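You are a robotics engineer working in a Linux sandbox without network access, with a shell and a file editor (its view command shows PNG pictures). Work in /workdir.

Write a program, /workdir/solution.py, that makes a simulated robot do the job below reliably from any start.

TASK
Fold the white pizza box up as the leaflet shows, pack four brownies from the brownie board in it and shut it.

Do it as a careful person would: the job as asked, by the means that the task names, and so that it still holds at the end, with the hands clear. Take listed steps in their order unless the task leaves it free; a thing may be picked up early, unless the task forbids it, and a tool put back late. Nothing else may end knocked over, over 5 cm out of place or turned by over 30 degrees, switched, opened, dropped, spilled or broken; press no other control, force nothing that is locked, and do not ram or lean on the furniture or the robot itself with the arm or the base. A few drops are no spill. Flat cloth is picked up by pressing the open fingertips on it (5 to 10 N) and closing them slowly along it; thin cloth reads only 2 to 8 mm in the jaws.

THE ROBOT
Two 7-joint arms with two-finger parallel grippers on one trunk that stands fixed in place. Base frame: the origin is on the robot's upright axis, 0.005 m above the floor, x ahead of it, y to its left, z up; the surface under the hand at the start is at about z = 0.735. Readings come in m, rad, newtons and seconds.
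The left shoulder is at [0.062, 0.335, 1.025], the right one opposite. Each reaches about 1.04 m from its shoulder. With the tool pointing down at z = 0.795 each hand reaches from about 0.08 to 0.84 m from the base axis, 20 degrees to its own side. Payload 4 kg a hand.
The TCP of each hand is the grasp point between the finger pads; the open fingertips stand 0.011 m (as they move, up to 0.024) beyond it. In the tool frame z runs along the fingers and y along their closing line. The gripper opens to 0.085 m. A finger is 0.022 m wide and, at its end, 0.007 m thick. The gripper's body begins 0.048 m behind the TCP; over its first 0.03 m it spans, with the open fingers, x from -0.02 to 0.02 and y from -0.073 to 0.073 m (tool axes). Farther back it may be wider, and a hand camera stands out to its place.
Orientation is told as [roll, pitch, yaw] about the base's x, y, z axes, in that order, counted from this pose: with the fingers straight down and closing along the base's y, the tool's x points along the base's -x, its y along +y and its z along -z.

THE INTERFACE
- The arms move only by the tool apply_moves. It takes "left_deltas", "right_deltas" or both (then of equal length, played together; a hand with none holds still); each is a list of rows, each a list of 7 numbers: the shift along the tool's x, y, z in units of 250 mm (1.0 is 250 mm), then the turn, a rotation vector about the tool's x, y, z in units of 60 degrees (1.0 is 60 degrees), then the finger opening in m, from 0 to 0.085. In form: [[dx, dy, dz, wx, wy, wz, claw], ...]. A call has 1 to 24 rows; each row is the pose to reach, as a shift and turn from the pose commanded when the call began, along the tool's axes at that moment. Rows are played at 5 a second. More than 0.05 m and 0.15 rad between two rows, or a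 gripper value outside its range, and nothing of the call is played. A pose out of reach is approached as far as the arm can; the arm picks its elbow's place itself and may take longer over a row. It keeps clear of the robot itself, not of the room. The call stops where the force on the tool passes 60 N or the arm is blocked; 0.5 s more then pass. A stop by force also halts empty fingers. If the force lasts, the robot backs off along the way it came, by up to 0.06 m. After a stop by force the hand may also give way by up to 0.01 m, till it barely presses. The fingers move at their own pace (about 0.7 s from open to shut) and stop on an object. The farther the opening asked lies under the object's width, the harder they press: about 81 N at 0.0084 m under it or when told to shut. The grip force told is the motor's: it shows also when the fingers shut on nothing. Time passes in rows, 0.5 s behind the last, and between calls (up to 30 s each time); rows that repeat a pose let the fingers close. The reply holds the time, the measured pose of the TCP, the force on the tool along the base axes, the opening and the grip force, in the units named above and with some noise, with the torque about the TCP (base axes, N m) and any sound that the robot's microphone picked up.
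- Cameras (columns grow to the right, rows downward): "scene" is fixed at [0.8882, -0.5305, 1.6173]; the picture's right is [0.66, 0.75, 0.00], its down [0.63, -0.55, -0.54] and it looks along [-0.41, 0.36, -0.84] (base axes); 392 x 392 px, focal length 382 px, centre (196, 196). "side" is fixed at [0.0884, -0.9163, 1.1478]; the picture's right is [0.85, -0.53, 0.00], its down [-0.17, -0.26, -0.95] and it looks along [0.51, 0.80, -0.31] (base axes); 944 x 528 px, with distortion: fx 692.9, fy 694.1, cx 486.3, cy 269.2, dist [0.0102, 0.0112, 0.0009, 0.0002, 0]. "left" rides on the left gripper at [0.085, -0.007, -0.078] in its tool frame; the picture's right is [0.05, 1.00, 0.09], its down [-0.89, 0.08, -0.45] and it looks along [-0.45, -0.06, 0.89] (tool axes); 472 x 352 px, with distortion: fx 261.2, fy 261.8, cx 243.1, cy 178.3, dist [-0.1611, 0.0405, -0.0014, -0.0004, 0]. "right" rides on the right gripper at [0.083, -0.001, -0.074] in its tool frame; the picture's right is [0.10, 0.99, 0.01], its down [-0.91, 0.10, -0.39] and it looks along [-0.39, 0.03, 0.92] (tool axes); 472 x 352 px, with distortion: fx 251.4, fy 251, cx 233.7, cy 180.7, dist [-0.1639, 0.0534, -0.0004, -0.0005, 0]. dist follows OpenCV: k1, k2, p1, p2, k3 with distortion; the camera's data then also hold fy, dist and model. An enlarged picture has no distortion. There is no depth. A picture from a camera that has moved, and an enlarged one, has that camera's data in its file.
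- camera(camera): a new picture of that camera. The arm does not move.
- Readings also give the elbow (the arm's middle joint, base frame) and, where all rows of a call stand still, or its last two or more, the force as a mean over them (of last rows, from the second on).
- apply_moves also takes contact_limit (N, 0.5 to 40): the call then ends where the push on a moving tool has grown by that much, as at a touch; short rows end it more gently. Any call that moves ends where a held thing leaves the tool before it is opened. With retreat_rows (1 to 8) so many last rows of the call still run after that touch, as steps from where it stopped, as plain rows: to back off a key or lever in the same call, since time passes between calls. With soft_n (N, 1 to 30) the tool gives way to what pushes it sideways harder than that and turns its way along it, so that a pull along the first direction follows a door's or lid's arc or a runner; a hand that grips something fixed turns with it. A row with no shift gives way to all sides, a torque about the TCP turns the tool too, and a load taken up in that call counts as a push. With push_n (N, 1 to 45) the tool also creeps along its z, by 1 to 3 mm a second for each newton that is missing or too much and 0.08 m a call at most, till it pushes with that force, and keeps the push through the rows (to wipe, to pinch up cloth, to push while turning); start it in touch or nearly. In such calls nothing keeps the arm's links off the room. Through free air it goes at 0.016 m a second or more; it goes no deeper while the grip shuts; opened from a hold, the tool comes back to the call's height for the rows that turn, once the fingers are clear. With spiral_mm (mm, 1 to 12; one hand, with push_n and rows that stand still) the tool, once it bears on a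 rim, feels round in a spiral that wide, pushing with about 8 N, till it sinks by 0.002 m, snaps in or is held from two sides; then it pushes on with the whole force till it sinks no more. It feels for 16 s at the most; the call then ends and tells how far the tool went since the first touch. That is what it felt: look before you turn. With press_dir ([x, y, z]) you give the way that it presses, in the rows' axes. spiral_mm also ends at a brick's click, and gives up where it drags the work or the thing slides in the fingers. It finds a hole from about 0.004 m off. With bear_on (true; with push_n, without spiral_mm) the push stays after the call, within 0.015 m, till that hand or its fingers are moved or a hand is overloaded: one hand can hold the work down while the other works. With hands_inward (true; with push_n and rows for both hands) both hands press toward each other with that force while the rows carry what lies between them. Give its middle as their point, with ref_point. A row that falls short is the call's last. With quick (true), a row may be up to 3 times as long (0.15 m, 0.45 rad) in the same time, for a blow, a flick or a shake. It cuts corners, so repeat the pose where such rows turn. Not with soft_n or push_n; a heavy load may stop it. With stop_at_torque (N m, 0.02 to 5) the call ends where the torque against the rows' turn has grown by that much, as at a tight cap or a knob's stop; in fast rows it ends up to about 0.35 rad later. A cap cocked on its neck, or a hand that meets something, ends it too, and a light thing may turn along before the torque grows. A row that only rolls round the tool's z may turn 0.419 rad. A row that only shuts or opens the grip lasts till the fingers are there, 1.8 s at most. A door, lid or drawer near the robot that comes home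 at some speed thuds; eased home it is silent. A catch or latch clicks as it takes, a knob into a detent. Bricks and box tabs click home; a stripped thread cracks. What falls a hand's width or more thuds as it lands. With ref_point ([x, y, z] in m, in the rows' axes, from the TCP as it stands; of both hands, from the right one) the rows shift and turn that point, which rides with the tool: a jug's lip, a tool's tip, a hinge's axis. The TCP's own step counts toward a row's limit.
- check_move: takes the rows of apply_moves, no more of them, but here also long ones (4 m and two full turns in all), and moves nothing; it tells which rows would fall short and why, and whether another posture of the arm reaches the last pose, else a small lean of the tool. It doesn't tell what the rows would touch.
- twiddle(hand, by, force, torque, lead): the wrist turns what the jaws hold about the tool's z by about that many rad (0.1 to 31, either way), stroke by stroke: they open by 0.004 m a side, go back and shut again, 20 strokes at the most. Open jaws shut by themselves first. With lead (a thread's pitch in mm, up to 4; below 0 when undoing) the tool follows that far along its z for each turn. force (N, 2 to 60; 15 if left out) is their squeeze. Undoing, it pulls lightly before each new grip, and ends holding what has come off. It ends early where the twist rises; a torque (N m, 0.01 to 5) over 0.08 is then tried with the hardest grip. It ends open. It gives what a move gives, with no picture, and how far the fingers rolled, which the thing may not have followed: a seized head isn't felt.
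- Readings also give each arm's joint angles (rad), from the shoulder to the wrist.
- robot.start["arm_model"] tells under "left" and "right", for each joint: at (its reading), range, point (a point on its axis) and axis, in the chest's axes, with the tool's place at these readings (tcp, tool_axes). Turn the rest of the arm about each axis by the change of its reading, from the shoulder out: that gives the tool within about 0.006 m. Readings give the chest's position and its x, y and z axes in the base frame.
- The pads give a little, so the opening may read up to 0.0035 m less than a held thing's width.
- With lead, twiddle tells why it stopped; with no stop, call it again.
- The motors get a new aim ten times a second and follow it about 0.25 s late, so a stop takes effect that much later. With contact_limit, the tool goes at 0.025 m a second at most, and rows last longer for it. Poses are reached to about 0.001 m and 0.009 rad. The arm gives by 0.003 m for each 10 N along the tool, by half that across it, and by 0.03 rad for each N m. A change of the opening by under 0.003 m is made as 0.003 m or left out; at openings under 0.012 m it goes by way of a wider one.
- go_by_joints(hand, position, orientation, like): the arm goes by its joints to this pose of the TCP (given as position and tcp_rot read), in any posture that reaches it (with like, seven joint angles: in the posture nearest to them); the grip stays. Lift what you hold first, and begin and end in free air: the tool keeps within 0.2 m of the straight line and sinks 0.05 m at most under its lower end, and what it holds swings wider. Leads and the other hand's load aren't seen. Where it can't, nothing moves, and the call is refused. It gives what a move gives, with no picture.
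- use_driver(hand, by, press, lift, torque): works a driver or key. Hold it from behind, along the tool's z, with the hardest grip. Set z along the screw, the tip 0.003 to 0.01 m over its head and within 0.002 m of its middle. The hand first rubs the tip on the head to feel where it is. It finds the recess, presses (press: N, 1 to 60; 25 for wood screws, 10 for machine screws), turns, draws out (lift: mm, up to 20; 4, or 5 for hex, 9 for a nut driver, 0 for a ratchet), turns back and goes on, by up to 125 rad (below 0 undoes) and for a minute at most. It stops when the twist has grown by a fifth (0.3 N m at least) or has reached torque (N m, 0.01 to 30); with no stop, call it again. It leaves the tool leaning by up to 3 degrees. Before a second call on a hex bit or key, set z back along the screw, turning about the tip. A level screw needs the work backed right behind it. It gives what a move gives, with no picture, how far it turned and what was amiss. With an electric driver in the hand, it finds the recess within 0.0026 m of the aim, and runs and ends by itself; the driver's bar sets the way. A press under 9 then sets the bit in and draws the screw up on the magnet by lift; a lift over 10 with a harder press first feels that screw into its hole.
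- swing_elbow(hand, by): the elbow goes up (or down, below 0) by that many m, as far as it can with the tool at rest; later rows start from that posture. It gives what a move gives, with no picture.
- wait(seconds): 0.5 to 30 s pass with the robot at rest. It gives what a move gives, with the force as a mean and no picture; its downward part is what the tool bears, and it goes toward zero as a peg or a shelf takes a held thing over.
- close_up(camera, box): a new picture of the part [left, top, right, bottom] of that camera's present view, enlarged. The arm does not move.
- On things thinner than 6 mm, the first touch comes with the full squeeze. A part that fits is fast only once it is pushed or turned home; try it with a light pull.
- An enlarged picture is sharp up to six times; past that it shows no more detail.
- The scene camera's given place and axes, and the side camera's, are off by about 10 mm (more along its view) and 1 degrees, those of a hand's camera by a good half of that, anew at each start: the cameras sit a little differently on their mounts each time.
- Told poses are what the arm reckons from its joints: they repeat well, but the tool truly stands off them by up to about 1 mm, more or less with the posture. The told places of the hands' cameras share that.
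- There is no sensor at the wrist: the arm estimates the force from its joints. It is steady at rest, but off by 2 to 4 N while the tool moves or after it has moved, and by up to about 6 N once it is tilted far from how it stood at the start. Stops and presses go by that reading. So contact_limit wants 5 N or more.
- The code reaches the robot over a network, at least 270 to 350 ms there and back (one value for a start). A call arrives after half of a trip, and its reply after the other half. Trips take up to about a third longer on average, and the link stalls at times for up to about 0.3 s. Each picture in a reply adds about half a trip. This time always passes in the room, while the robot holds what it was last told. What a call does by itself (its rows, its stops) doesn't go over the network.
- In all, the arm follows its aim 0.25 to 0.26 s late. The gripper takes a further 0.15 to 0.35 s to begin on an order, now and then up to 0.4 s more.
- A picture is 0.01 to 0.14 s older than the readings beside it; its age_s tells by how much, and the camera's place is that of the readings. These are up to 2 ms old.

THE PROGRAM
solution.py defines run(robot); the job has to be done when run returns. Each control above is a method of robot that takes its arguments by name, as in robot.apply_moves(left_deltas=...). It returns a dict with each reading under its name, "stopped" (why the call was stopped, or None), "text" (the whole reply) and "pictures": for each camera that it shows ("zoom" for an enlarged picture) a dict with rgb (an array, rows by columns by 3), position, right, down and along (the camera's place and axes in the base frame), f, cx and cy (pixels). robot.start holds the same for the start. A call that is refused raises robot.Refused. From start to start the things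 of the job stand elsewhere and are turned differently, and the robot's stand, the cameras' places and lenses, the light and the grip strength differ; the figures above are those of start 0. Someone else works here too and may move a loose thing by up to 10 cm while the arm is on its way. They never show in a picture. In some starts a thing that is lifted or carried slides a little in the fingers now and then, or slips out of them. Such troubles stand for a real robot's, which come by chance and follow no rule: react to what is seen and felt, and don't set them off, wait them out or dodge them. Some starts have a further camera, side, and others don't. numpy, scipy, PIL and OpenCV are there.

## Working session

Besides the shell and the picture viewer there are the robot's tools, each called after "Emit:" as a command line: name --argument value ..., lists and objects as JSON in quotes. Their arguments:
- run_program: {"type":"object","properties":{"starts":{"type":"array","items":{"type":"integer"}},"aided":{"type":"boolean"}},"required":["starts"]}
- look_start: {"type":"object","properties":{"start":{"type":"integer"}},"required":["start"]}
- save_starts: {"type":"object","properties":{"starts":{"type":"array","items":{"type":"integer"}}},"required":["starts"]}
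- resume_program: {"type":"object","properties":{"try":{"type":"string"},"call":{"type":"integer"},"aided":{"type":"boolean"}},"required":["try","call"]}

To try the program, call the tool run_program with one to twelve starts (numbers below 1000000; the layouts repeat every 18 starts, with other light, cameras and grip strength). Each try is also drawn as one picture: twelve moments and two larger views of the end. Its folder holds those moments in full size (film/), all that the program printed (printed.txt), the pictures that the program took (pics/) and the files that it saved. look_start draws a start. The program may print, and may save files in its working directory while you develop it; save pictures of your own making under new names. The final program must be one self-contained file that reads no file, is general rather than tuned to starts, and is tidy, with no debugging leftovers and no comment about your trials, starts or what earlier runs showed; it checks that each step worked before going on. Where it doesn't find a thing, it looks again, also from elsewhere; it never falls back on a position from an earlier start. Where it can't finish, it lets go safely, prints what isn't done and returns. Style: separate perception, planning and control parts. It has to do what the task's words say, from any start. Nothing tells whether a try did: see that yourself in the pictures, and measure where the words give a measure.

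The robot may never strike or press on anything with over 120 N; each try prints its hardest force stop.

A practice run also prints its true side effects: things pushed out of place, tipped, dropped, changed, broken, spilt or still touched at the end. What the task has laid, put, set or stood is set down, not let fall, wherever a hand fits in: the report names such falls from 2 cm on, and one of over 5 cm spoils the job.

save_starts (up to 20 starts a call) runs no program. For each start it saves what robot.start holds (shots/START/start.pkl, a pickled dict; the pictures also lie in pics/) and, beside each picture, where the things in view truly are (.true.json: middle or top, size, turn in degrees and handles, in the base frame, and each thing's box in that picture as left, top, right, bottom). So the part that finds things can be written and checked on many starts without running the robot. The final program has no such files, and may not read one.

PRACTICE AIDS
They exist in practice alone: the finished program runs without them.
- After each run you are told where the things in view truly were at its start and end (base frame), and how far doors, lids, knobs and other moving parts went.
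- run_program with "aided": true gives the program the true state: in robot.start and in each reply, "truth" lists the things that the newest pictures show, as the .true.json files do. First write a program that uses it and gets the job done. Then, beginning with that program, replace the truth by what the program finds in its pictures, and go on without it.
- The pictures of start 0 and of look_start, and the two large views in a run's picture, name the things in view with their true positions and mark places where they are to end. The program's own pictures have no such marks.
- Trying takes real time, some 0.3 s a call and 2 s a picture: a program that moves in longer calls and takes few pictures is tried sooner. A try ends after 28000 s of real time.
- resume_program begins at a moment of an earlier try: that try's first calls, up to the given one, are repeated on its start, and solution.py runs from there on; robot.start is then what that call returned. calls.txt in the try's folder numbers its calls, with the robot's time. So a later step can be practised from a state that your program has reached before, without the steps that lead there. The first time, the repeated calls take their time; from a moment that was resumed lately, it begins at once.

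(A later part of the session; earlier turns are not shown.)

Emit:
run_program --starts '[143,144,145,146,147,148,149,150,151,152,153,154]'

```text
start 143: the program ran to its end; ended at 937 s after 436 calls; force stops 0; side effects: none; picture: runs/183_start143/film.png
truly, at the start (base frame, m): white pizza box middle [0.454, 0.155, 0.74], turned -111.0 degrees; brownie middle [0.522, -0.261, 0.765], turned -175.0 degrees; white pizza box inside top [0.455, 0.154, 0.742], turned -111.0 degrees; brownie middle [0.463, -0.186, 0.765], turned -7.0 degrees; brownie middle [0.489, -0.113, 0.765], turned 64.0 degrees; brownie middle [0.583, -0.196, 0.765], turned 113.0 degrees; white pizza box back wall middle [0.545, 0.12, 0.74], turned to -0.0 degrees (shut 90.0, open 0.0); white pizza box left back ear middle [0.583, 0.221, 0.74], turned to 0.0 degrees (shut 90.0, open 0.0); white pizza box left side middle [0.492, 0.256, 0.74], turned to 0.0 degrees (shut 90.0, open 0.0); brownie board middle [0.517, -0.193, 0.745], turned 57.0 degrees; white pizza box lid middle [0.632, 0.087, 0.74], turned to 0.0 degrees (shut 90.0, open 0.0); white pizza box right back ear middle [0.506, 0.019, 0.74], turned to 0.0 degrees (shut 90.0, open 0.0); white pizza box right side middle [0.415, 0.054, 0.74], turned to 0.0 degrees (shut 90.0, open 0.0); white pizza box left lid wing middle [0.67, 0.177, 0.74], turned to 0.0 degrees (shut 90.0, open 0.0); white pizza box front wall middle [0.362, 0.19, 0.74], turned to -0.0 degrees (shut 90.0, open 0.0); white pizza box left front ear middle [0.399, 0.292, 0.74], turned to -0.0 degrees (shut 90.0, open 0.0)
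truly, at the end (base frame, m): white pizza box middle [0.455, 0.204, 0.74], turned -33.0 degrees; brownie middle [0.44, 0.248, 0.755], turned 58.0 degrees; white pizza box inside top [0.456, 0.205, 0.742], turned -33.0 degrees; brownie middle [0.505, 0.218, 0.755], turned -32.0 degrees; brownie middle [0.415, 0.205, 0.755], turned 148.0 degrees; brownie middle [0.473, 0.166, 0.755], turned 148.0 degrees; white pizza box left back ear middle [0.443, 0.299, 0.762], turned to 89.4 degrees (shut 90.0, open 0.0); brownie board middle [0.517, -0.193, 0.745], turned 57.0 degrees; white pizza box back wall middle [0.497, 0.269, 0.762], turned to 87.2 degrees (shut 90.0, open 0.0); white pizza box lid middle [0.459, 0.21, 0.78], turned to 95.4 degrees (shut 90.0, open 0.0); white pizza box left lid wing middle [0.389, 0.252, 0.763], turned to 90.7 degrees (shut 90.0, open 0.0); white pizza box left side middle [0.382, 0.25, 0.762], turned to 89.6 degrees (shut 90.0, open 0.0); white pizza box right back ear middle [0.547, 0.232, 0.762], turned to 89.4 degrees (shut 90.0, open 0.0); white pizza box right lid wing middle [0.527, 0.164, 0.763], turned to 89.4 degrees (shut 90.0, open 0.0); white pizza box wall top middle [0.416, 0.142, 0.783], turned to 88.4 degrees (shut 90.0, open 0.0); white pizza box right side middle [0.528, 0.157, 0.762], turned to 89.6 degrees (shut 90.0, open 0.0)
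truly, parts that move: white pizza box back wall turns from 90 (shut) to 0 (open) degrees: -0 at the start, -0.3 to 87.4 on the way, 87.2 at the end; white pizza box left back ear turns from 90 (shut) to 0 (open) degrees: 0 at the start, -4 to 171.7 on the way, 89.4 at the end; white pizza box left side turns from 90 (shut) to 0 (open) degrees: 0 at the start, 0 to 136.3 on the way, 89.6 at the end; white pizza box lid turns from 90 (shut) to 0 (open) degrees: 0 at the start, 0 to 95.4 on the way, 95.4 at the end; white pizza box right back ear turns from 90 (shut) to 0 (open) degrees: 0 at the start, -3.9 to 172 on the way, 89.4 at the end; white pizza box right side turns from 90 (shut) to 0 (open) degrees: 0 at the start, 0 to 136.3 on the way, 89.6 at the end; white pizza box left lid wing turns from 90 (shut) to 0 (open) degrees: 0 at the start, 0 to 172 on the way, 90.7 at the end; white pizza box front wall turns from 90 (shut) to 0 (open) degrees: -0 at the start, -0 to 93.1 on the way, 89.3 at the end
The box is folded, packed and shut.

start 144: the program ran to its end; ended at 934 s after 436 calls; force stops 0; side effects: none; picture: runs/183_start144/film.png
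truly, at the start (base frame, m): white pizza box middle [0.529, 0.042, 0.737], turned 9.0 degrees; brownie middle [0.517, -0.35, 0.76], turned 29.0 degrees; white pizza box inside top [0.529, 0.044, 0.738], turned 9.0 degrees; brownie middle [0.427, -0.301, 0.76], turned -126.0 degrees; brownie middle [0.353, -0.324, 0.76], turned -2.0 degrees; brownie middle [0.408, -0.396, 0.76], turned 85.0 degrees; brownie board middle [0.426, -0.348, 0.741], turned -57.0 degrees; white pizza box left side middle [0.422, 0.025, 0.737], turned to 0.0 degrees (shut 90.0, open 0.0); white pizza box left back ear middle [0.407, 0.122, 0.737], turned to 0.0 degrees (shut 90.0, open 0.0); white pizza box left front ear middle [0.439, -0.074, 0.737], turned to -0.0 degrees (shut 90.0, open 0.0); white pizza box back wall middle [0.513, 0.14, 0.737], turned to -0.0 degrees (shut 90.0, open 0.0); white pizza box front wall middle [0.545, -0.055, 0.737], turned to -0.0 degrees (shut 90.0, open 0.0); white pizza box left lid wing middle [0.401, 0.218, 0.737], turned to 0.0 degrees (shut 90.0, open 0.0); white pizza box wall top middle [0.549, -0.079, 0.737], turned to -0.0 degrees (shut 90.0, open 0.0); white pizza box inner wall middle [0.553, -0.103, 0.737], turned to 0.0 degrees (shut 90.0, open 0.0); box leaflet middle [0.809, -0.359, 0.868], turned -91.0 degrees
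truly, at the end (base frame, m): white pizza box middle [0.491, 0.094, 0.737], turned 0.0 degrees; brownie middle [0.454, 0.131, 0.751], turned -180.0 degrees; white pizza box inside top [0.491, 0.096, 0.738], turned 0.0 degrees; brownie middle [0.524, 0.131, 0.751], turned 0.0 degrees; brownie middle [0.453, 0.072, 0.751], turned 89.0 degrees; brownie middle [0.525, 0.071, 0.751], turned 90.0 degrees; brownie board middle [0.426, -0.348, 0.741], turned -57.0 degrees; white pizza box back wall middle [0.491, 0.172, 0.759], turned to 87.2 degrees (shut 90.0, open 0.0); white pizza box left back ear middle [0.429, 0.168, 0.758], turned to 89.4 degrees (shut 90.0, open 0.0); white pizza box right back ear middle [0.554, 0.167, 0.758], turned to 89.4 degrees (shut 90.0, open 0.0); white pizza box wall top middle [0.49, 0.021, 0.78], turned to 90.8 degrees (shut 90.0, open 0.0); white pizza box front wall middle [0.49, 0.017, 0.759], turned to 89.3 degrees (shut 90.0, open 0.0); white pizza box inner wall middle [0.49, 0.024, 0.759], turned to 88.2 degrees (shut 90.0, open 0.0); white pizza box left front ear middle [0.431, 0.021, 0.759], turned to 89.5 degrees (shut 90.0, open 0.0); white pizza box right front ear middle [0.55, 0.02, 0.759], turned to 89.5 degrees (shut 90.0, open 0.0); white pizza box lid flap middle [0.49, 0.029, 0.756], turned to 84.1 degrees (shut 90.0, open 0.0)
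truly, parts that move: white pizza box left side turns from 90 (shut) to 0 (open) degrees: 0 at the start, 0 to 137 on the way, 89.6 at the end; white pizza box left back ear turns from 90 (shut) to 0 (open) degrees: 0 at the start, -5.4 to 172 on the way, 89.4 at the end; white pizza box left front ear turns from 90 (shut) to 0 (open) degrees: -0 at the start, -5.5 to 141.5 on the way, 89.5 at the end; white pizza box back wall turns from 90 (shut) to 0 (open) degrees: -0 at the start, -0.3 to 87.8 on the way, 87.2 at the end; white pizza box front wall turns from 90 (shut) to 0 (open) degrees: -0 at the start, -0 to 93 on the way, 89.3 at the end; white pizza box left lid wing turns from 90 (shut) to 0 (open) degrees: 0 at the start, 0 to 172 on the way, 90 at the end; white pizza box wall top turns from 90 (shut) to 0 (open) degrees: -0 at the start, -0 to 98.5 on the way, 90.8 at the end; white pizza box inner wall turns from 90 (shut) to 0 (open) degrees: 0 at the start, -0.1 to 109.1 on the way, 88.2 at the end
Trying again: the brownie isn't where it was.
The box is folded, packed and shut.

start 145: the program ran to its end; ended at 956 s after 464 calls; force stops 0; side effects: none; picture: runs/183_start145/film.png
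truly, at the start (base frame, m): white pizza box middle [0.596, 0.148, 0.742], turned -106.0 degrees; brownie middle [0.547, -0.199, 0.765], turned -112.0 degrees; white pizza box inside top [0.598, 0.147, 0.743], turned -106.0 degrees; brownie middle [0.508, -0.282, 0.765], turned -115.0 degrees; brownie middle [0.492, -0.153, 0.765], turned 117.0 degrees; brownie middle [0.406, -0.209, 0.765], turned 57.0 degrees; brownie board middle [0.494, -0.2, 0.746], turned -39.0 degrees; white pizza box front wall middle [0.501, 0.174, 0.742], turned to -0.0 degrees (shut 90.0, open 0.0); white pizza box wall top middle [0.477, 0.181, 0.742], turned to -0.0 degrees (shut 90.0, open 0.0); white pizza box inner wall middle [0.454, 0.188, 0.742], turned to 0.0 degrees (shut 90.0, open 0.0); white pizza box right front ear middle [0.47, 0.071, 0.742], turned to -0.0 degrees (shut 90.0, open 0.0); white pizza box right side middle [0.567, 0.044, 0.742], turned to 0.0 degrees (shut 90.0, open 0.0); white pizza box left front ear middle [0.529, 0.279, 0.742], turned to -0.0 degrees (shut 90.0, open 0.0); white pizza box left side middle [0.625, 0.252, 0.742], turned to 0.0 degrees (shut 90.0, open 0.0); white pizza box back wall middle [0.691, 0.121, 0.742], turned to -0.0 degrees (shut 90.0, open 0.0); white pizza box right back ear middle [0.661, 0.017, 0.742], turned to 0.0 degrees (shut 90.0, open 0.0)
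truly, at the end (base frame, m): white pizza box middle [0.481, 0.185, 0.742], turned -20.0 degrees; brownie middle [0.461, 0.231, 0.756], turned 70.0 degrees; white pizza box inside top [0.481, 0.187, 0.743], turned -20.0 degrees; brownie middle [0.527, 0.208, 0.756], turned 70.0 degrees; brownie middle [0.441, 0.174, 0.756], turned -110.0 degrees; brownie middle [0.505, 0.151, 0.756], turned -110.0 degrees; brownie board middle [0.494, -0.2, 0.746], turned -39.0 degrees; white pizza box left back ear middle [0.447, 0.275, 0.763], turned to 89.4 degrees (shut 90.0, open 0.0); white pizza box back wall middle [0.507, 0.258, 0.764], turned to 87.3 degrees (shut 90.0, open 0.0); white pizza box lid middle [0.483, 0.192, 0.782], turned to 95.4 degrees (shut 90.0, open 0.0); white pizza box right back ear middle [0.564, 0.233, 0.763], turned to 89.4 degrees (shut 90.0, open 0.0); white pizza box left lid wing middle [0.406, 0.217, 0.765], turned to 93.5 degrees (shut 90.0, open 0.0); white pizza box left side middle [0.399, 0.215, 0.764], turned to 89.6 degrees (shut 90.0, open 0.0); white pizza box right lid wing middle [0.56, 0.162, 0.765], turned to 90.1 degrees (shut 90.0, open 0.0); white pizza box right side middle [0.562, 0.156, 0.764], turned to 89.6 degrees (shut 90.0, open 0.0); white pizza box wall top middle [0.456, 0.116, 0.785], turned to 90.6 degrees (shut 90.0, open 0.0)
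truly, parts that move: white pizza box front wall turns from 90 (shut) to 0 (open) degrees: -0 at the start, -0 to 92.3 on the way, 89.3 at the end; white pizza box wall top turns from 90 (shut) to 0 (open) degrees: -0 at the start, -0 to 98.6 on the way, 90.6 at the end; white pizza box inner wall turns from 90 (shut) to 0 (open) degrees: 0 at the start, 0 to 109.2 on the way, 88.4 at the end; white pizza box right front ear turns from 90 (shut) to 0 (open) degrees: -0 at the start, -6.2 to 141.6 on the way, 89.5 at the end; white pizza box right side turns from 90 (shut) to 0 (open) degrees: 0 at the start, 0 to 137.3 on the way, 89.6 at the end; white pizza box left front ear turns from 90 (shut) to 0 (open) degrees: -0 at the start, -4.5 to 142.4 on the way, 89.5 at the end; white pizza box left side turns from 90 (shut) to 0 (open) degrees: 0 at the start, 0 to 136.6 on the way, 89.6 at the end; white pizza box back wall turns from 90 (shut) to 0 (open) degrees: -0 at the start, -0 to 88.3 on the way, 87.3 at the end
Trying again: the fingers don't close on the brownie.
The box is folded, packed and shut.

start 146: the program ran to its end; ended at 969 s after 464 calls; force stops 0; side effects: none; picture: runs/183_start146/film.png
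truly, at the start (base frame, m): white pizza box middle [0.477, 0.198, 0.736], turned -92.0 degrees; brownie middle [0.445, -0.04, 0.761], turned -142.0 degrees; white pizza box inside top [0.479, 0.198, 0.737], turned -92.0 degrees; brownie middle [0.418, -0.147, 0.761], turned 60.0 degrees; brownie middle [0.503, -0.207, 0.761], turned -26.0 degrees; brownie middle [0.539, -0.077, 0.761], turned -102.0 degrees; brownie board middle [0.472, -0.126, 0.741], turned 67.0 degrees; box leaflet middle [0.759, -0.16, 0.867], turned -87.0 degrees; white pizza box front wall middle [0.379, 0.202, 0.736], turned to -0.0 degrees (shut 90.0, open 0.0); white pizza box wall top middle [0.354, 0.203, 0.736], turned to -0.0 degrees (shut 90.0, open 0.0); white pizza box inner wall middle [0.329, 0.204, 0.736], turned to 0.0 degrees (shut 90.0, open 0.0); white pizza box right front ear middle [0.372, 0.094, 0.736], turned to -0.0 degrees (shut 90.0, open 0.0); white pizza box left front ear middle [0.381, 0.31, 0.736], turned to -0.0 degrees (shut 90.0, open 0.0); white pizza box right side middle [0.473, 0.09, 0.736], turned to 0.0 degrees (shut 90.0, open 0.0); white pizza box left side middle [0.481, 0.306, 0.736], turned to 0.0 degrees (shut 90.0, open 0.0); white pizza box back wall middle [0.575, 0.194, 0.736], turned to -0.0 degrees (shut 90.0, open 0.0)
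truly, at the end (base frame, m): white pizza box middle [0.461, 0.191, 0.736], turned -30.0 degrees; brownie middle [0.448, 0.241, 0.751], turned -120.0 degrees; white pizza box inside top [0.462, 0.193, 0.737], turned -30.0 degrees; brownie middle [0.509, 0.206, 0.751], turned -120.0 degrees; brownie middle [0.419, 0.189, 0.751], turned 60.0 degrees; brownie middle [0.48, 0.154, 0.751], turned -30.0 degrees; white pizza box left back ear middle [0.443, 0.286, 0.758], turned to 89.4 degrees (shut 90.0, open 0.0); white pizza box back wall middle [0.499, 0.259, 0.758], turned to 87.3 degrees (shut 90.0, open 0.0); brownie board middle [0.472, -0.126, 0.741], turned 67.0 degrees; white pizza box lid middle [0.464, 0.197, 0.776], turned to 95.4 degrees (shut 90.0, open 0.0); white pizza box left lid wing middle [0.393, 0.236, 0.759], turned to 91.7 degrees (shut 90.0, open 0.0); white pizza box right back ear middle [0.551, 0.224, 0.758], turned to 89.4 degrees (shut 90.0, open 0.0); white pizza box left side middle [0.386, 0.234, 0.758], turned to 89.6 degrees (shut 90.0, open 0.0); box leaflet middle [0.759, -0.16, 0.867], turned -87.0 degrees; white pizza box right lid wing middle [0.534, 0.155, 0.759], turned to 92.1 degrees (shut 90.0, open 0.0); white pizza box wall top middle [0.424, 0.127, 0.779], turned to 90.0 degrees (shut 90.0, open 0.0)
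truly, parts that move: white pizza box front wall turns from 90 (shut) to 0 (open) degrees: -0 at the start, -0 to 91.8 on the way, 89.3 at the end; white pizza box wall top turns from 90 (shut) to 0 (open) degrees: -0 at the start, -0 to 98.7 on the way, 90 at the end; white pizza box inner wall turns from 90 (shut) to 0 (open) degrees: 0 at the start, 0 to 108.5 on the way, 89 at the end; white pizza box right front ear turns from 90 (shut) to 0 (open) degrees: -0 at the start, -5.8 to 141.8 on the way, 89.5 at the end; white pizza box left front ear turns from 90 (shut) to 0 (open) degrees: -0 at the start, -3.1 to 140.5 on the way, 89.5 at the end; white pizza box right side turns from 90 (shut) to 0 (open) degrees: 0 at the start, 0 to 137.2 on the way, 89.6 at the end; white pizza box left side turns from 90 (shut) to 0 (open) degrees: 0 at the start, 0 to 135.9 on the way, 89.6 at the end; white pizza box back wall turns from 90 (shut) to 0 (open) degrees: -0 at the start, -0.3 to 88.1 on the way, 87.3 at the end
Trying again: the brownie isn't where it was.
Trying again: the brownie slips in the fingers.
The box is folded, packed and shut.

start 147: the program ran to its end; ended at 965 s after 433 calls; force stops 0; side effects: none; picture: runs/183_start147/film.png
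truly, at the start (base frame, m): white pizza box middle [0.438, 0.161, 0.736], turned -123.0 degrees; brownie middle [0.463, -0.33, 0.759], turned -173.0 degrees; white pizza box inside top [0.44, 0.16, 0.738], turned -123.0 degrees; brownie middle [0.361, -0.271, 0.759], turned 143.0 degrees; brownie middle [0.448, -0.215, 0.759], turned 20.0 degrees; brownie middle [0.513, -0.262, 0.759], turned 167.0 degrees; white pizza box back wall middle [0.521, 0.108, 0.736], turned to -0.0 degrees (shut 90.0, open 0.0); white pizza box left back ear middle [0.579, 0.2, 0.736], turned to 0.0 degrees (shut 90.0, open 0.0); white pizza box lid middle [0.6, 0.058, 0.736], turned to 0.0 degrees (shut 90.0, open 0.0); white pizza box left lid wing middle [0.655, 0.14, 0.736], turned to 0.0 degrees (shut 90.0, open 0.0); white pizza box left side middle [0.497, 0.252, 0.736], turned to 0.0 degrees (shut 90.0, open 0.0); white pizza box right back ear middle [0.463, 0.018, 0.736], turned to 0.0 degrees (shut 90.0, open 0.0); white pizza box right lid wing middle [0.549, -0.026, 0.736], turned to 0.0 degrees (shut 90.0, open 0.0); white pizza box right side middle [0.38, 0.07, 0.736], turned to 0.0 degrees (shut 90.0, open 0.0); brownie board middle [0.46, -0.28, 0.741], turned 135.0 degrees; white pizza box lid flap middle [0.674, 0.011, 0.736], turned to 0.0 degrees (shut 90.0, open 0.0)
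truly, at the end (base frame, m): white pizza box middle [0.458, 0.19, 0.736], turned -30.0 degrees; brownie middle [0.445, 0.239, 0.75], turned 150.0 degrees; white pizza box inside top [0.459, 0.192, 0.738], turned -30.0 degrees; brownie middle [0.506, 0.204, 0.75], turned 60.0 degrees; brownie middle [0.415, 0.186, 0.75], turned 150.0 degrees; brownie middle [0.476, 0.151, 0.75], turned 150.0 degrees; brownie board middle [0.46, -0.28, 0.741], turned 135.0 degrees; white pizza box left back ear middle [0.441, 0.285, 0.758], turned to 89.4 degrees (shut 90.0, open 0.0); white pizza box back wall middle [0.497, 0.257, 0.758], turned to 87.2 degrees (shut 90.0, open 0.0); white pizza box lid middle [0.462, 0.196, 0.776], turned to 95.4 degrees (shut 90.0, open 0.0); white pizza box left lid wing middle [0.39, 0.236, 0.76], turned to 90.4 degrees (shut 90.0, open 0.0); white pizza box right back ear middle [0.549, 0.222, 0.758], turned to 89.4 degrees (shut 90.0, open 0.0); white pizza box left side middle [0.383, 0.234, 0.758], turned to 89.6 degrees (shut 90.0, open 0.0); white pizza box right lid wing middle [0.532, 0.153, 0.76], turned to 88.6 degrees (shut 90.0, open 0.0); white pizza box right side middle [0.533, 0.147, 0.758], turned to 89.6 degrees (shut 90.0, open 0.0); white pizza box wall top middle [0.421, 0.127, 0.779], turned to 91.3 degrees (shut 90.0, open 0.0)
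truly, parts that move: white pizza box back wall turns from 90 (shut) to 0 (open) degrees: -0 at the start, -0.2 to 87.3 on the way, 87.2 at the end; white pizza box left back ear turns from 90 (shut) to 0 (open) degrees: 0 at the start, -6.1 to 171.8 on the way, 89.4 at the end; white pizza box lid turns from 90 (shut) to 0 (open) degrees: 0 at the start, 0 to 95.4 on the way, 95.4 at the end; white pizza box left lid wing turns from 90 (shut) to 0 (open) degrees: 0 at the start, 0 to 172 on the way, 90.4 at the end; white pizza box left side turns from 90 (shut) to 0 (open) degrees: 0 at the start, 0 to 137.3 on the way, 89.6 at the end; white pizza box right back ear turns from 90 (shut) to 0 (open) degrees: 0 at the start, -6.1 to 172 on the way, 89.4 at the end; white pizza box right lid wing turns from 90 (shut) to 0 (open) degrees: 0 at the start, 0 to 170.9 on the way, 88.6 at the end; white pizza box right side turns from 90 (shut) to 0 (open) degrees: 0 at the start, 0 to 137.3 on the way, 89.6 at the end
The box is folded, packed and shut.

start 148: the program ran to its end; ended at 1199 s after 572 calls; force stops 0; side effects: none; picture: runs/183_start148/film.png
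truly, at the start (base frame, m): white pizza box middle [0.48, 0.111, 0.742], turned -115.0 degrees; brownie middle [0.436, -0.258, 0.766], turned 90.0 degrees; white pizza box inside top [0.481, 0.11, 0.744], turned -115.0 degrees; brownie middle [0.517, -0.233, 0.766], turned 20.0 degrees; brownie middle [0.548, -0.327, 0.766], turned 18.0 degrees; brownie middle [0.45, -0.334, 0.766], turned 149.0 degrees; white pizza box back wall middle [0.569, 0.069, 0.742], turned to -0.0 degrees (shut 90.0, open 0.0); white pizza box left side middle [0.526, 0.209, 0.742], turned to 0.0 degrees (shut 90.0, open 0.0); white pizza box left back ear middle [0.614, 0.166, 0.742], turned to 0.0 degrees (shut 90.0, open 0.0); white pizza box right side middle [0.434, 0.013, 0.742], turned to 0.0 degrees (shut 90.0, open 0.0); white pizza box right back ear middle [0.522, -0.029, 0.742], turned to 0.0 degrees (shut 90.0, open 0.0); white pizza box front wall middle [0.391, 0.153, 0.742], turned to -0.0 degrees (shut 90.0, open 0.0); white pizza box lid middle [0.653, 0.029, 0.742], turned to 0.0 degrees (shut 90.0, open 0.0); white pizza box left lid wing middle [0.697, 0.117, 0.742], turned to 0.0 degrees (shut 90.0, open 0.0); white pizza box left front ear middle [0.435, 0.251, 0.742], turned to -0.0 degrees (shut 90.0, open 0.0); white pizza box wall top middle [0.369, 0.164, 0.742], turned to -0.0 degrees (shut 90.0, open 0.0)
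truly, at the end (base frame, m): white pizza box middle [0.451, 0.171, 0.742], turned -30.0 degrees; brownie middle [0.438, 0.22, 0.757], turned 59.0 degrees; white pizza box inside top [0.451, 0.173, 0.744], turned -30.0 degrees; brownie middle [0.498, 0.184, 0.757], turned 150.0 degrees; brownie middle [0.408, 0.169, 0.757], turned 59.0 degrees; brownie middle [0.469, 0.132, 0.757], turned 59.0 degrees; brownie board middle [0.492, -0.274, 0.747], turned 10.0 degrees; white pizza box left back ear middle [0.434, 0.266, 0.764], turned to 89.5 degrees (shut 90.0, open 0.0); white pizza box back wall middle [0.489, 0.238, 0.764], turned to 89.1 degrees (shut 90.0, open 0.0); white pizza box lid middle [0.453, 0.176, 0.782], turned to 93.6 degrees (shut 90.0, open 0.0); white pizza box right back ear middle [0.541, 0.203, 0.764], turned to 89.6 degrees (shut 90.0, open 0.0); white pizza box left lid wing middle [0.381, 0.216, 0.766], turned to 88.6 degrees (shut 90.0, open 0.0); white pizza box left side middle [0.376, 0.215, 0.764], turned to 89.4 degrees (shut 90.0, open 0.0); box leaflet middle [0.782, -0.345, 0.874], turned -86.0 degrees; white pizza box right lid wing middle [0.523, 0.133, 0.766], turned to 90.1 degrees (shut 90.0, open 0.0); white pizza box right side middle [0.525, 0.127, 0.764], turned to 89.8 degrees (shut 90.0, open 0.0)
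truly, parts that move: white pizza box back wall turns from 90 (shut) to 0 (open) degrees: -0 at the start, -0.2 to 90 on the way, 89.1 at the end; white pizza box left side turns from 90 (shut) to 0 (open) degrees: 0 at the start, 0 to 137.9 on the way, 89.4 at the end; white pizza box left back ear turns from 90 (shut) to 0 (open) degrees: 0 at the start, -7.3 to 171.8 on the way, 89.5 at the end; white pizza box right side turns from 90 (shut) to 0 (open) degrees: 0 at the start, 0 to 137.8 on the way, 89.8 at the end; white pizza box right back ear turns from 90 (shut) to 0 (open) degrees: 0 at the start, -7 to 172 on the way, 89.6 at the end; white pizza box front wall turns from 90 (shut) to 0 (open) degrees: -0 at the start, -0 to 92.9 on the way, 89.3 at the end; white pizza box lid turns from 90 (shut) to 0 (open) degrees: 0 at the start, 0 to 93.6 on the way, 93.6 at the end; white pizza box left lid wing turns from 90 (shut) to 0 (open) degrees: 0 at the start, 0 to 172 on the way, 88.6 at the end
Trying again: the brownie slips in the fingers.
Trying again: the brownie slips in the fingers.
Trying again: the brownie slips in the fingers.
Trying again: the brownie slips in the fingers.
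The box is folded, packed and shut.

start 149: the program ran to its end; ended at 893 s after 418 calls; force stops 0; side effects: none; picture: runs/183_start149/film.png
truly, at the start (base frame, m): white pizza box middle [0.391, 0.291, 0.751], turned -24.0 degrees; brownie middle [0.406, -0.175, 0.775], turned -176.0 degrees; white pizza box inside top [0.391, 0.293, 0.752], turned -24.0 degrees; brownie middle [0.46, -0.02, 0.775], turned -162.0 degrees; brownie middle [0.385, -0.031, 0.775], turned -108.0 degrees; brownie middle [0.5, -0.121, 0.775], turned -112.0 degrees; brownie board middle [0.446, -0.091, 0.755], turned 107.0 degrees; white pizza box right front ear middle [0.449, 0.156, 0.751], turned to -0.0 degrees (shut 90.0, open 0.0); white pizza box front wall middle [0.351, 0.201, 0.751], turned to -0.0 degrees (shut 90.0, open 0.0); white pizza box wall top middle [0.341, 0.178, 0.751], turned to -0.0 degrees (shut 90.0, open 0.0); white pizza box right side middle [0.49, 0.247, 0.751], turned to 0.0 degrees (shut 90.0, open 0.0); white pizza box inner wall middle [0.331, 0.156, 0.751], turned to 0.0 degrees (shut 90.0, open 0.0); white pizza box left front ear middle [0.251, 0.243, 0.751], turned to -0.0 degrees (shut 90.0, open 0.0); white pizza box right back ear middle [0.529, 0.337, 0.751], turned to 0.0 degrees (shut 90.0, open 0.0); white pizza box back wall middle [0.43, 0.381, 0.751], turned to -0.0 degrees (shut 90.0, open 0.0); white pizza box left side middle [0.292, 0.335, 0.751], turned to 0.0 degrees (shut 90.0, open 0.0)
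truly, at the end (base frame, m): white pizza box middle [0.444, 0.221, 0.751], turned -31.0 degrees; brownie middle [0.432, 0.272, 0.766], turned -121.0 degrees; white pizza box inside top [0.444, 0.222, 0.752], turned -31.0 degrees; brownie middle [0.492, 0.236, 0.766], turned -121.0 degrees; brownie middle [0.403, 0.22, 0.766], turned -121.0 degrees; brownie middle [0.462, 0.183, 0.766], turned 149.0 degrees; white pizza box left back ear middle [0.428, 0.316, 0.772], turned to 89.4 degrees (shut 90.0, open 0.0); white pizza box back wall middle [0.483, 0.287, 0.772], turned to 87.2 degrees (shut 90.0, open 0.0); white pizza box lid middle [0.447, 0.227, 0.79], turned to 95.2 degrees (shut 90.0, open 0.0); white pizza box right back ear middle [0.535, 0.252, 0.772], turned to 89.4 degrees (shut 90.0, open 0.0); white pizza box left lid wing middle [0.376, 0.267, 0.774], turned to 91.6 degrees (shut 90.0, open 0.0); white pizza box left side middle [0.369, 0.265, 0.772], turned to 89.6 degrees (shut 90.0, open 0.0); brownie board middle [0.445, -0.089, 0.755], turned 107.0 degrees; white pizza box right lid wing middle [0.516, 0.183, 0.774], turned to 91.2 degrees (shut 90.0, open 0.0); white pizza box right side middle [0.518, 0.176, 0.772], turned to 89.6 degrees (shut 90.0, open 0.0); white pizza box wall top middle [0.406, 0.157, 0.794], turned to 90.6 degrees (shut 90.0, open 0.0)
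truly, parts that move: white pizza box right front ear turns from 90 (shut) to 0 (open) degrees: -0 at the start, -0.8 to 142.8 on the way, 89.5 at the end; white pizza box front wall turns from 90 (shut) to 0 (open) degrees: -0 at the start, -0 to 91.6 on the way, 89.3 at the end; white pizza box wall top turns from 90 (shut) to 0 (open) degrees: -0 at the start, -0 to 98.5 on the way, 90.6 at the end; white pizza box right side turns from 90 (shut) to 0 (open) degrees: 0 at the start, 0 to 134.5 on the way, 89.6 at the end; white pizza box inner wall turns from 90 (shut) to 0 (open) degrees: 0 at the start, 0 to 108 on the way, 88.4 at the end; white pizza box left front ear turns from 90 (shut) to 0 (open) degrees: -0 at the start, -12.4 to 141.6 on the way, 89.5 at the end; white pizza box right back ear turns from 90 (shut) to 0 (open) degrees: 0 at the start, -0.7 to 171.7 on the way, 89.4 at the end; white pizza box back wall turns from 90 (shut) to 0 (open) degrees: -0 at the start, -0.3 to 88.4 on the way, 87.2 at the end
The box is folded, packed and shut.

start 150: the program ran to its end; ended at 953 s after 454 calls; force stops 0; side effects: none; picture: runs/183_start150/film.png
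truly, at the start (base frame, m): white pizza box middle [0.448, 0.12, 0.751], turned -92.0 degrees; brownie middle [0.544, -0.19, 0.774], turned 114.0 degrees; white pizza box inside top [0.449, 0.12, 0.752], turned -92.0 degrees; brownie middle [0.49, -0.095, 0.774], turned -130.0 degrees; brownie middle [0.573, -0.098, 0.774], turned 163.0 degrees; brownie middle [0.454, -0.197, 0.774], turned -45.0 degrees; brownie board middle [0.516, -0.144, 0.755], turned 165.0 degrees; white pizza box front wall middle [0.349, 0.123, 0.751], turned to -0.0 degrees (shut 90.0, open 0.0); white pizza box left side middle [0.451, 0.228, 0.751], turned to 0.0 degrees (shut 90.0, open 0.0); white pizza box back wall middle [0.546, 0.117, 0.751], turned to -0.0 degrees (shut 90.0, open 0.0); white pizza box right side middle [0.445, 0.012, 0.751], turned to 0.0 degrees (shut 90.0, open 0.0); white pizza box wall top middle [0.325, 0.124, 0.751], turned to -0.0 degrees (shut 90.0, open 0.0); white pizza box left front ear middle [0.351, 0.231, 0.751], turned to -0.0 degrees (shut 90.0, open 0.0); white pizza box inner wall middle [0.3, 0.124, 0.751], turned to -0.0 degrees (shut 90.0, open 0.0); white pizza box left back ear middle [0.548, 0.225, 0.751], turned to 0.0 degrees (shut 90.0, open 0.0); white pizza box right front ear middle [0.344, 0.015, 0.751], turned to -0.0 degrees (shut 90.0, open 0.0)
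truly, at the end (base frame, m): white pizza box middle [0.458, 0.186, 0.751], turned -21.0 degrees; brownie middle [0.439, 0.232, 0.766], turned -111.0 degrees; white pizza box inside top [0.459, 0.187, 0.752], turned -21.0 degrees; brownie middle [0.503, 0.208, 0.766], turned 159.0 degrees; brownie middle [0.418, 0.178, 0.766], turned -21.0 degrees; brownie middle [0.482, 0.152, 0.766], turned 69.0 degrees; white pizza box lid flap middle [0.477, 0.236, 0.936], turned to 21.8 degrees (shut 90.0, open 0.0); white pizza box lid middle [0.488, 0.264, 0.853], turned to 54.8 degrees (shut 90.0, open 0.0); white pizza box left lid wing middle [0.405, 0.278, 0.852], turned to 89.2 degrees (shut 90.0, open 0.0); white pizza box right lid wing middle [0.559, 0.22, 0.852], turned to 90.1 degrees (shut 90.0, open 0.0); white pizza box wall top middle [0.432, 0.117, 0.794], turned to 90.8 degrees (shut 90.0, open 0.0); white pizza box right front ear middle [0.488, 0.096, 0.773], turned to 89.5 degrees (shut 90.0, open 0.0); white pizza box inner wall middle [0.433, 0.121, 0.773], turned to 88.3 degrees (shut 90.0, open 0.0); white pizza box front wall middle [0.431, 0.114, 0.773], turned to 89.3 degrees (shut 90.0, open 0.0); white pizza box right side middle [0.539, 0.155, 0.773], turned to 89.3 degrees (shut 90.0, open 0.0); white pizza box left back ear middle [0.426, 0.277, 0.773], turned to 88.4 degrees (shut 90.0, open 0.0)
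truly, parts that move: white pizza box front wall turns from 90 (shut) to 0 (open) degrees: -0 at the start, -0 to 92.8 on the way, 89.3 at the end; white pizza box left side turns from 90 (shut) to 0 (open) degrees: 0 at the start, 0 to 135.5 on the way, 89.3 at the end; white pizza box back wall turns from 90 (shut) to 0 (open) degrees: -0 at the start, -0.1 to 89 on the way, 80.7 at the end; white pizza box right side turns from 90 (shut) to 0 (open) degrees: 0 at the start, 0 to 136.5 on the way, 89.3 at the end; white pizza box wall top turns from 90 (shut) to 0 (open) degrees: -0 at the start, -0 to 98.4 on the way, 90.8 at the end; white pizza box left front ear turns from 90 (shut) to 0 (open) degrees: -0 at the start, -2.4 to 141 on the way, 89.5 at the end; white pizza box inner wall turns from 90 (shut) to 0 (open) degrees: -0 at the start, -0 to 103.5 on the way, 88.3 at the end; white pizza box left back ear turns from 90 (shut) to 0 (open) degrees: 0 at the start, -2.4 to 171 on the way, 88.4 at the end
Trying again: the box isn't found again.
Stopped: the box isn't found again. Not done: shutting the box.

start 151: the program ran to its end; ended at 954 s after 442 calls; force stops 0; side effects: none; picture: runs/183_start151/film.png
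truly, at the start (base frame, m): white pizza box middle [0.49, 0.038, 0.746], turned -55.0 degrees; brownie middle [0.428, -0.333, 0.769], turned -6.0 degrees; white pizza box inside top [0.492, 0.039, 0.747], turned -55.0 degrees; brownie middle [0.356, -0.278, 0.769], turned 161.0 degrees; brownie middle [0.483, -0.262, 0.769], turned -172.0 degrees; brownie middle [0.437, -0.191, 0.769], turned -93.0 degrees; white pizza box left side middle [0.428, 0.127, 0.746], turned to 0.0 degrees (shut 90.0, open 0.0); white pizza box front wall middle [0.41, -0.018, 0.746], turned to -0.0 degrees (shut 90.0, open 0.0); white pizza box left front ear middle [0.346, 0.069, 0.746], turned to -0.0 degrees (shut 90.0, open 0.0); white pizza box wall top middle [0.39, -0.033, 0.746], turned to -0.0 degrees (shut 90.0, open 0.0); white pizza box back wall middle [0.571, 0.095, 0.746], turned to -0.0 degrees (shut 90.0, open 0.0); box leaflet middle [0.766, -0.439, 0.877], turned -109.0 degrees; white pizza box left back ear middle [0.508, 0.183, 0.746], turned to 0.0 degrees (shut 90.0, open 0.0); brownie board middle [0.44, -0.275, 0.751], turned 143.0 degrees; white pizza box inner wall middle [0.37, -0.047, 0.746], turned to 0.0 degrees (shut 90.0, open 0.0); white pizza box right side middle [0.553, -0.05, 0.746], turned to 0.0 degrees (shut 90.0, open 0.0)
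truly, at the end (base frame, m): white pizza box middle [0.444, 0.145, 0.746], turned -31.0 degrees; brownie middle [0.432, 0.194, 0.76], turned -121.0 degrees; white pizza box inside top [0.445, 0.146, 0.747], turned -31.0 degrees; brownie middle [0.492, 0.157, 0.76], turned 149.0 degrees; brownie middle [0.401, 0.141, 0.76], turned 149.0 degrees; brownie middle [0.462, 0.106, 0.76], turned -30.0 degrees; brownie board middle [0.44, -0.275, 0.751], turned 143.0 degrees; white pizza box left back ear middle [0.428, 0.239, 0.768], turned to 89.4 degrees (shut 90.0, open 0.0); white pizza box back wall middle [0.484, 0.211, 0.768], turned to 87.3 degrees (shut 90.0, open 0.0); white pizza box right back ear middle [0.535, 0.176, 0.768], turned to 89.4 degrees (shut 90.0, open 0.0); white pizza box left lid wing middle [0.377, 0.19, 0.769], turned to 91.9 degrees (shut 90.0, open 0.0); white pizza box lid middle [0.448, 0.151, 0.786], turned to 95.2 degrees (shut 90.0, open 0.0); white pizza box left side middle [0.37, 0.189, 0.768], turned to 89.6 degrees (shut 90.0, open 0.0); box leaflet middle [0.766, -0.439, 0.877], turned -109.0 degrees; white pizza box right lid wing middle [0.517, 0.108, 0.77], turned to 94.2 degrees (shut 90.0, open 0.0); white pizza box right side middle [0.519, 0.1, 0.768], turned to 89.6 degrees (shut 90.0, open 0.0)
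truly, parts that move: white pizza box left side turns from 90 (shut) to 0 (open) degrees: 0 at the start, 0 to 136 on the way, 89.6 at the end; white pizza box front wall turns from 90 (shut) to 0 (open) degrees: -0 at the start, -0 to 91.8 on the way, 89.3 at the end; white pizza box left front ear turns from 90 (shut) to 0 (open) degrees: -0 at the start, -3.4 to 142.5 on the way, 89.5 at the end; white pizza box wall top turns from 90 (shut) to 0 (open) degrees: -0 at the start, -0 to 98.5 on the way, 90.8 at the end; white pizza box back wall turns from 90 (shut) to 0 (open) degrees: -0 at the start, -0 to 90.1 on the way, 87.3 at the end; white pizza box left back ear turns from 90 (shut) to 0 (open) degrees: 0 at the start, -3.4 to 172 on the way, 89.4 at the end; white pizza box inner wall turns from 90 (shut) to 0 (open) degrees: 0 at the start, 0 to 108.1 on the way, 88.2 at the end; white pizza box right side turns from 90 (shut) to 0 (open) degrees: 0 at the start, 0 to 137.9 on the way, 89.6 at the end
Trying again: the brownie slips in the fingers.
The box is folded, packed and shut.

start 152: the program ran to its end; ended at 890 s after 415 calls; force stops 0; side effects: none; picture: runs/183_start152/film.png
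truly, at the start (base frame, m): white pizza box middle [0.531, 0.191, 0.741], turned -100.0 degrees; brownie middle [0.425, -0.118, 0.764], turned -172.0 degrees; white pizza box inside top [0.533, 0.191, 0.742], turned -100.0 degrees; brownie middle [0.493, -0.177, 0.764], turned -79.0 degrees; brownie middle [0.35, -0.161, 0.764], turned -179.0 degrees; brownie middle [0.416, -0.237, 0.764], turned -153.0 degrees; brownie board middle [0.435, -0.183, 0.745], turned -53.0 degrees; white pizza box front wall middle [0.434, 0.208, 0.741], turned to -0.0 degrees (shut 90.0, open 0.0); white pizza box right side middle [0.512, 0.084, 0.741], turned to 0.0 degrees (shut 90.0, open 0.0); white pizza box wall top middle [0.41, 0.212, 0.741], turned to -0.0 degrees (shut 90.0, open 0.0); white pizza box back wall middle [0.628, 0.174, 0.741], turned to -0.0 degrees (shut 90.0, open 0.0); white pizza box left side middle [0.55, 0.298, 0.741], turned to 0.0 degrees (shut 90.0, open 0.0); white pizza box right front ear middle [0.414, 0.102, 0.741], turned to -0.0 degrees (shut 90.0, open 0.0); white pizza box inner wall middle [0.386, 0.216, 0.741], turned to 0.0 degrees (shut 90.0, open 0.0); white pizza box right back ear middle [0.609, 0.068, 0.741], turned to 0.0 degrees (shut 90.0, open 0.0); white pizza box left front ear middle [0.451, 0.315, 0.741], turned to -0.0 degrees (shut 90.0, open 0.0)
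truly, at the end (base frame, m): white pizza box middle [0.465, 0.208, 0.741], turned -31.0 degrees; brownie middle [0.453, 0.257, 0.755], turned 149.0 degrees; white pizza box inside top [0.466, 0.209, 0.742], turned -31.0 degrees; brownie middle [0.513, 0.22, 0.755], turned -120.0 degrees; brownie middle [0.422, 0.205, 0.755], turned 149.0 degrees; brownie middle [0.483, 0.169, 0.755], turned -122.0 degrees; white pizza box left back ear middle [0.449, 0.302, 0.763], turned to 89.4 degrees (shut 90.0, open 0.0); brownie board middle [0.435, -0.183, 0.745], turned -53.0 degrees; white pizza box back wall middle [0.504, 0.274, 0.763], turned to 88.5 degrees (shut 90.0, open 0.0); white pizza box lid middle [0.468, 0.213, 0.781], turned to 94.1 degrees (shut 90.0, open 0.0); white pizza box left lid wing middle [0.396, 0.253, 0.764], turned to 89.6 degrees (shut 90.0, open 0.0); white pizza box left side middle [0.39, 0.252, 0.763], turned to 89.5 degrees (shut 90.0, open 0.0); white pizza box right back ear middle [0.556, 0.239, 0.763], turned to 89.4 degrees (shut 90.0, open 0.0); white pizza box right lid wing middle [0.538, 0.169, 0.764], turned to 90.1 degrees (shut 90.0, open 0.0); white pizza box wall top middle [0.428, 0.144, 0.784], turned to 89.5 degrees (shut 90.0, open 0.0); white pizza box right side middle [0.54, 0.163, 0.763], turned to 89.5 degrees (shut 90.0, open 0.0)
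truly, parts that move: white pizza box front wall turns from 90 (shut) to 0 (open) degrees: -0 at the start, -0 to 91.4 on the way, 89.3 at the end; white pizza box right side turns from 90 (shut) to 0 (open) degrees: 0 at the start, 0 to 141 on the way, 89.5 at the end; white pizza box wall top turns from 90 (shut) to 0 (open) degrees: -0 at the start, -0 to 98.7 on the way, 89.5 at the end; white pizza box back wall turns from 90 (shut) to 0 (open) degrees: -0 at the start, -0.5 to 88.9 on the way, 88.5 at the end; white pizza box left side turns from 90 (shut) to 0 (open) degrees: 0 at the start, 0 to 140.9 on the way, 89.5 at the end; white pizza box right front ear turns from 90 (shut) to 0 (open) degrees: -0 at the start, -14 to 143.1 on the way, 89.5 at the end; white pizza box inner wall turns from 90 (shut) to 0 (open) degrees: 0 at the start, 0 to 109.9 on the way, 89.6 at the end; white pizza box right back ear turns from 90 (shut) to 0 (open) degrees: 0 at the start, -14 to 171.9 on the way, 89.4 at the end
The box is folded, packed and shut.

start 153: the program ran to its end; ended at 923 s after 423 calls; force stops 0; side effects: none; picture: runs/183_start153/film.png
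truly, at the start (base frame, m): white pizza box middle [0.597, 0.124, 0.751], turned -3.0 degrees; brownie middle [0.549, -0.224, 0.775], turned 73.0 degrees; white pizza box inside top [0.597, 0.126, 0.753], turned -3.0 degrees; brownie middle [0.648, -0.216, 0.775], turned -81.0 degrees; brownie middle [0.511, -0.166, 0.775], turned -146.0 degrees; brownie middle [0.588, -0.127, 0.775], turned 32.0 degrees; white pizza box left back ear middle [0.495, 0.228, 0.751], turned to 0.0 degrees (shut 90.0, open 0.0); white pizza box left side middle [0.489, 0.131, 0.751], turned to 0.0 degrees (shut 90.0, open 0.0); white pizza box back wall middle [0.603, 0.222, 0.751], turned to -0.0 degrees (shut 90.0, open 0.0); white pizza box left lid wing middle [0.511, 0.324, 0.751], turned to 0.0 degrees (shut 90.0, open 0.0); white pizza box left front ear middle [0.484, 0.03, 0.751], turned to -0.0 degrees (shut 90.0, open 0.0); white pizza box lid middle [0.609, 0.315, 0.751], turned to 0.0 degrees (shut 90.0, open 0.0); white pizza box front wall middle [0.592, 0.026, 0.751], turned to -0.0 degrees (shut 90.0, open 0.0); brownie board middle [0.575, -0.18, 0.756], turned 104.0 degrees; white pizza box wall top middle [0.59, 0.001, 0.751], turned to -0.0 degrees (shut 90.0, open 0.0); white pizza box right back ear middle [0.711, 0.215, 0.751], turned to 0.0 degrees (shut 90.0, open 0.0)
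truly, at the end (base frame, m): white pizza box middle [0.472, 0.204, 0.751], turned -19.0 degrees; brownie middle [0.452, 0.25, 0.766], turned 71.0 degrees; white pizza box inside top [0.473, 0.206, 0.753], turned -19.0 degrees; brownie middle [0.518, 0.227, 0.766], turned -109.0 degrees; brownie middle [0.432, 0.194, 0.766], turned 161.0 degrees; brownie middle [0.497, 0.171, 0.766], turned 71.0 degrees; white pizza box left back ear middle [0.438, 0.294, 0.773], turned to 89.4 degrees (shut 90.0, open 0.0); white pizza box back wall middle [0.498, 0.277, 0.773], turned to 87.2 degrees (shut 90.0, open 0.0); brownie board middle [0.575, -0.18, 0.756], turned 104.0 degrees; white pizza box lid middle [0.475, 0.211, 0.791], turned to 95.4 degrees (shut 90.0, open 0.0); white pizza box right back ear middle [0.555, 0.253, 0.773], turned to 89.4 degrees (shut 90.0, open 0.0); white pizza box left lid wing middle [0.397, 0.236, 0.774], turned to 91.6 degrees (shut 90.0, open 0.0); white pizza box left side middle [0.391, 0.233, 0.773], turned to 89.6 degrees (shut 90.0, open 0.0); white pizza box right lid wing middle [0.552, 0.181, 0.774], turned to 88.8 degrees (shut 90.0, open 0.0); white pizza box right side middle [0.554, 0.175, 0.773], turned to 89.6 degrees (shut 90.0, open 0.0); white pizza box wall top middle [0.448, 0.135, 0.794], turned to 89.4 degrees (shut 90.0, open 0.0)
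truly, parts that move: white pizza box left back ear turns from 90 (shut) to 0 (open) degrees: 0 at the start, -4.3 to 172 on the way, 89.4 at the end; white pizza box left side turns from 90 (shut) to 0 (open) degrees: 0 at the start, 0 to 136.5 on the way, 89.6 at the end; white pizza box back wall turns from 90 (shut) to 0 (open) degrees: -0 at the start, -0.2 to 90.1 on the way, 87.2 at the end; white pizza box left lid wing turns from 90 (shut) to 0 (open) degrees: 0 at the start, 0 to 172 on the way, 91.6 at the end; white pizza box left front ear turns from 90 (shut) to 0 (open) degrees: -0 at the start, -4.3 to 141 on the way, 89.5 at the end; white pizza box lid turns from 90 (shut) to 0 (open) degrees: 0 at the start, 0 to 95.4 on the way, 95.4 at the end; white pizza box front wall turns from 90 (shut) to 0 (open) degrees: -0 at the start, -0 to 91.8 on the way, 89.3 at the end; white pizza box wall top turns from 90 (shut) to 0 (open) degrees: -0 at the start, -0 to 98.4 on the way, 89.4 at the end
The box is folded, packed and shut.

start 154: the program ran to its end; ended at 922 s after 418 calls; force stops 0; side effects: none; picture: runs/183_start154/film.png
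truly, at the start (base frame, m): white pizza box middle [0.558, 0.07, 0.732], turned -117.0 degrees; brownie middle [0.51, -0.238, 0.757], turned -116.0 degrees; white pizza box inside top [0.56, 0.069, 0.733], turned -117.0 degrees; brownie middle [0.589, -0.336, 0.757], turned 118.0 degrees; brownie middle [0.426, -0.309, 0.757], turned 129.0 degrees; brownie middle [0.483, -0.401, 0.757], turned 131.0 degrees; white pizza box front wall middle [0.471, 0.114, 0.732], turned to -0.0 degrees (shut 90.0, open 0.0); white pizza box wall top middle [0.449, 0.125, 0.732], turned to -0.0 degrees (shut 90.0, open 0.0); white pizza box left side middle [0.607, 0.166, 0.732], turned to 0.0 degrees (shut 90.0, open 0.0); white pizza box left front ear middle [0.518, 0.211, 0.732], turned to -0.0 degrees (shut 90.0, open 0.0); white pizza box inner wall middle [0.427, 0.136, 0.732], turned to 0.0 degrees (shut 90.0, open 0.0); white pizza box right side middle [0.51, -0.027, 0.732], turned to 0.0 degrees (shut 90.0, open 0.0); white pizza box back wall middle [0.646, 0.025, 0.732], turned to -0.0 degrees (shut 90.0, open 0.0); white pizza box right front ear middle [0.42, 0.019, 0.732], turned to -0.0 degrees (shut 90.0, open 0.0); brownie board middle [0.508, -0.313, 0.737], turned 34.0 degrees; white pizza box left back ear middle [0.694, 0.122, 0.732], turned to 0.0 degrees (shut 90.0, open 0.0)
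truly, at the end (base frame, m): white pizza box middle [0.5, 0.101, 0.732], turned 1.0 degrees; brownie middle [0.464, 0.137, 0.747], turned -89.0 degrees; white pizza box inside top [0.5, 0.102, 0.733], turned 1.0 degrees; brownie middle [0.534, 0.138, 0.747], turned 91.0 degrees; brownie middle [0.464, 0.078, 0.747], turned 91.0 degrees; brownie middle [0.534, 0.077, 0.747], turned 90.0 degrees; brownie board middle [0.508, -0.313, 0.737], turned 34.0 degrees; white pizza box back wall middle [0.499, 0.178, 0.753], turned to 87.3 degrees (shut 90.0, open 0.0); white pizza box left back ear middle [0.437, 0.174, 0.753], turned to 89.4 degrees (shut 90.0, open 0.0); white pizza box right back ear middle [0.561, 0.175, 0.753], turned to 89.4 degrees (shut 90.0, open 0.0); white pizza box wall top middle [0.5, 0.027, 0.775], turned to 91.0 degrees (shut 90.0, open 0.0); white pizza box front wall middle [0.5, 0.024, 0.753], turned to 89.3 degrees (shut 90.0, open 0.0); white pizza box lid middle [0.499, 0.108, 0.771], turned to 95.4 degrees (shut 90.0, open 0.0); white pizza box left front ear middle [0.441, 0.027, 0.753], turned to 89.5 degrees (shut 90.0, open 0.0); white pizza box inner wall middle [0.5, 0.031, 0.754], turned to 88.0 degrees (shut 90.0, open 0.0); white pizza box lid flap middle [0.5, 0.036, 0.751], turned to 84.2 degrees (shut 90.0, open 0.0)
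truly, parts that move: white pizza box front wall turns from 90 (shut) to 0 (open) degrees: -0 at the start, -0 to 91.5 on the way, 89.3 at the end; white pizza box wall top turns from 90 (shut) to 0 (open) degrees: -0 at the start, -0 to 98.8 on the way, 91 at the end; white pizza box left side turns from 90 (shut) to 0 (open) degrees: 0 at the start, 0 to 140.2 on the way, 89.6 at the end; white pizza box left front ear turns from 90 (shut) to 0 (open) degrees: -0 at the start, -12.2 to 141.1 on the way, 89.5 at the end; white pizza box inner wall turns from 90 (shut) to 0 (open) degrees: 0 at the start, 0 to 108.8 on the way, 88 at the end; white pizza box right side turns from 90 (shut) to 0 (open) degrees: 0 at the start, 0 to 140 on the way, 89.6 at the end; white pizza box back wall turns from 90 (shut) to 0 (open) degrees: -0 at the start, -0.1 to 88.9 on the way, 87.3 at the end; white pizza box right front ear turns from 90 (shut) to 0 (open) degrees: -0 at the start, -11.8 to 141.2 on the way, 89.5 at the end
The box is folded, packed and shut.
```

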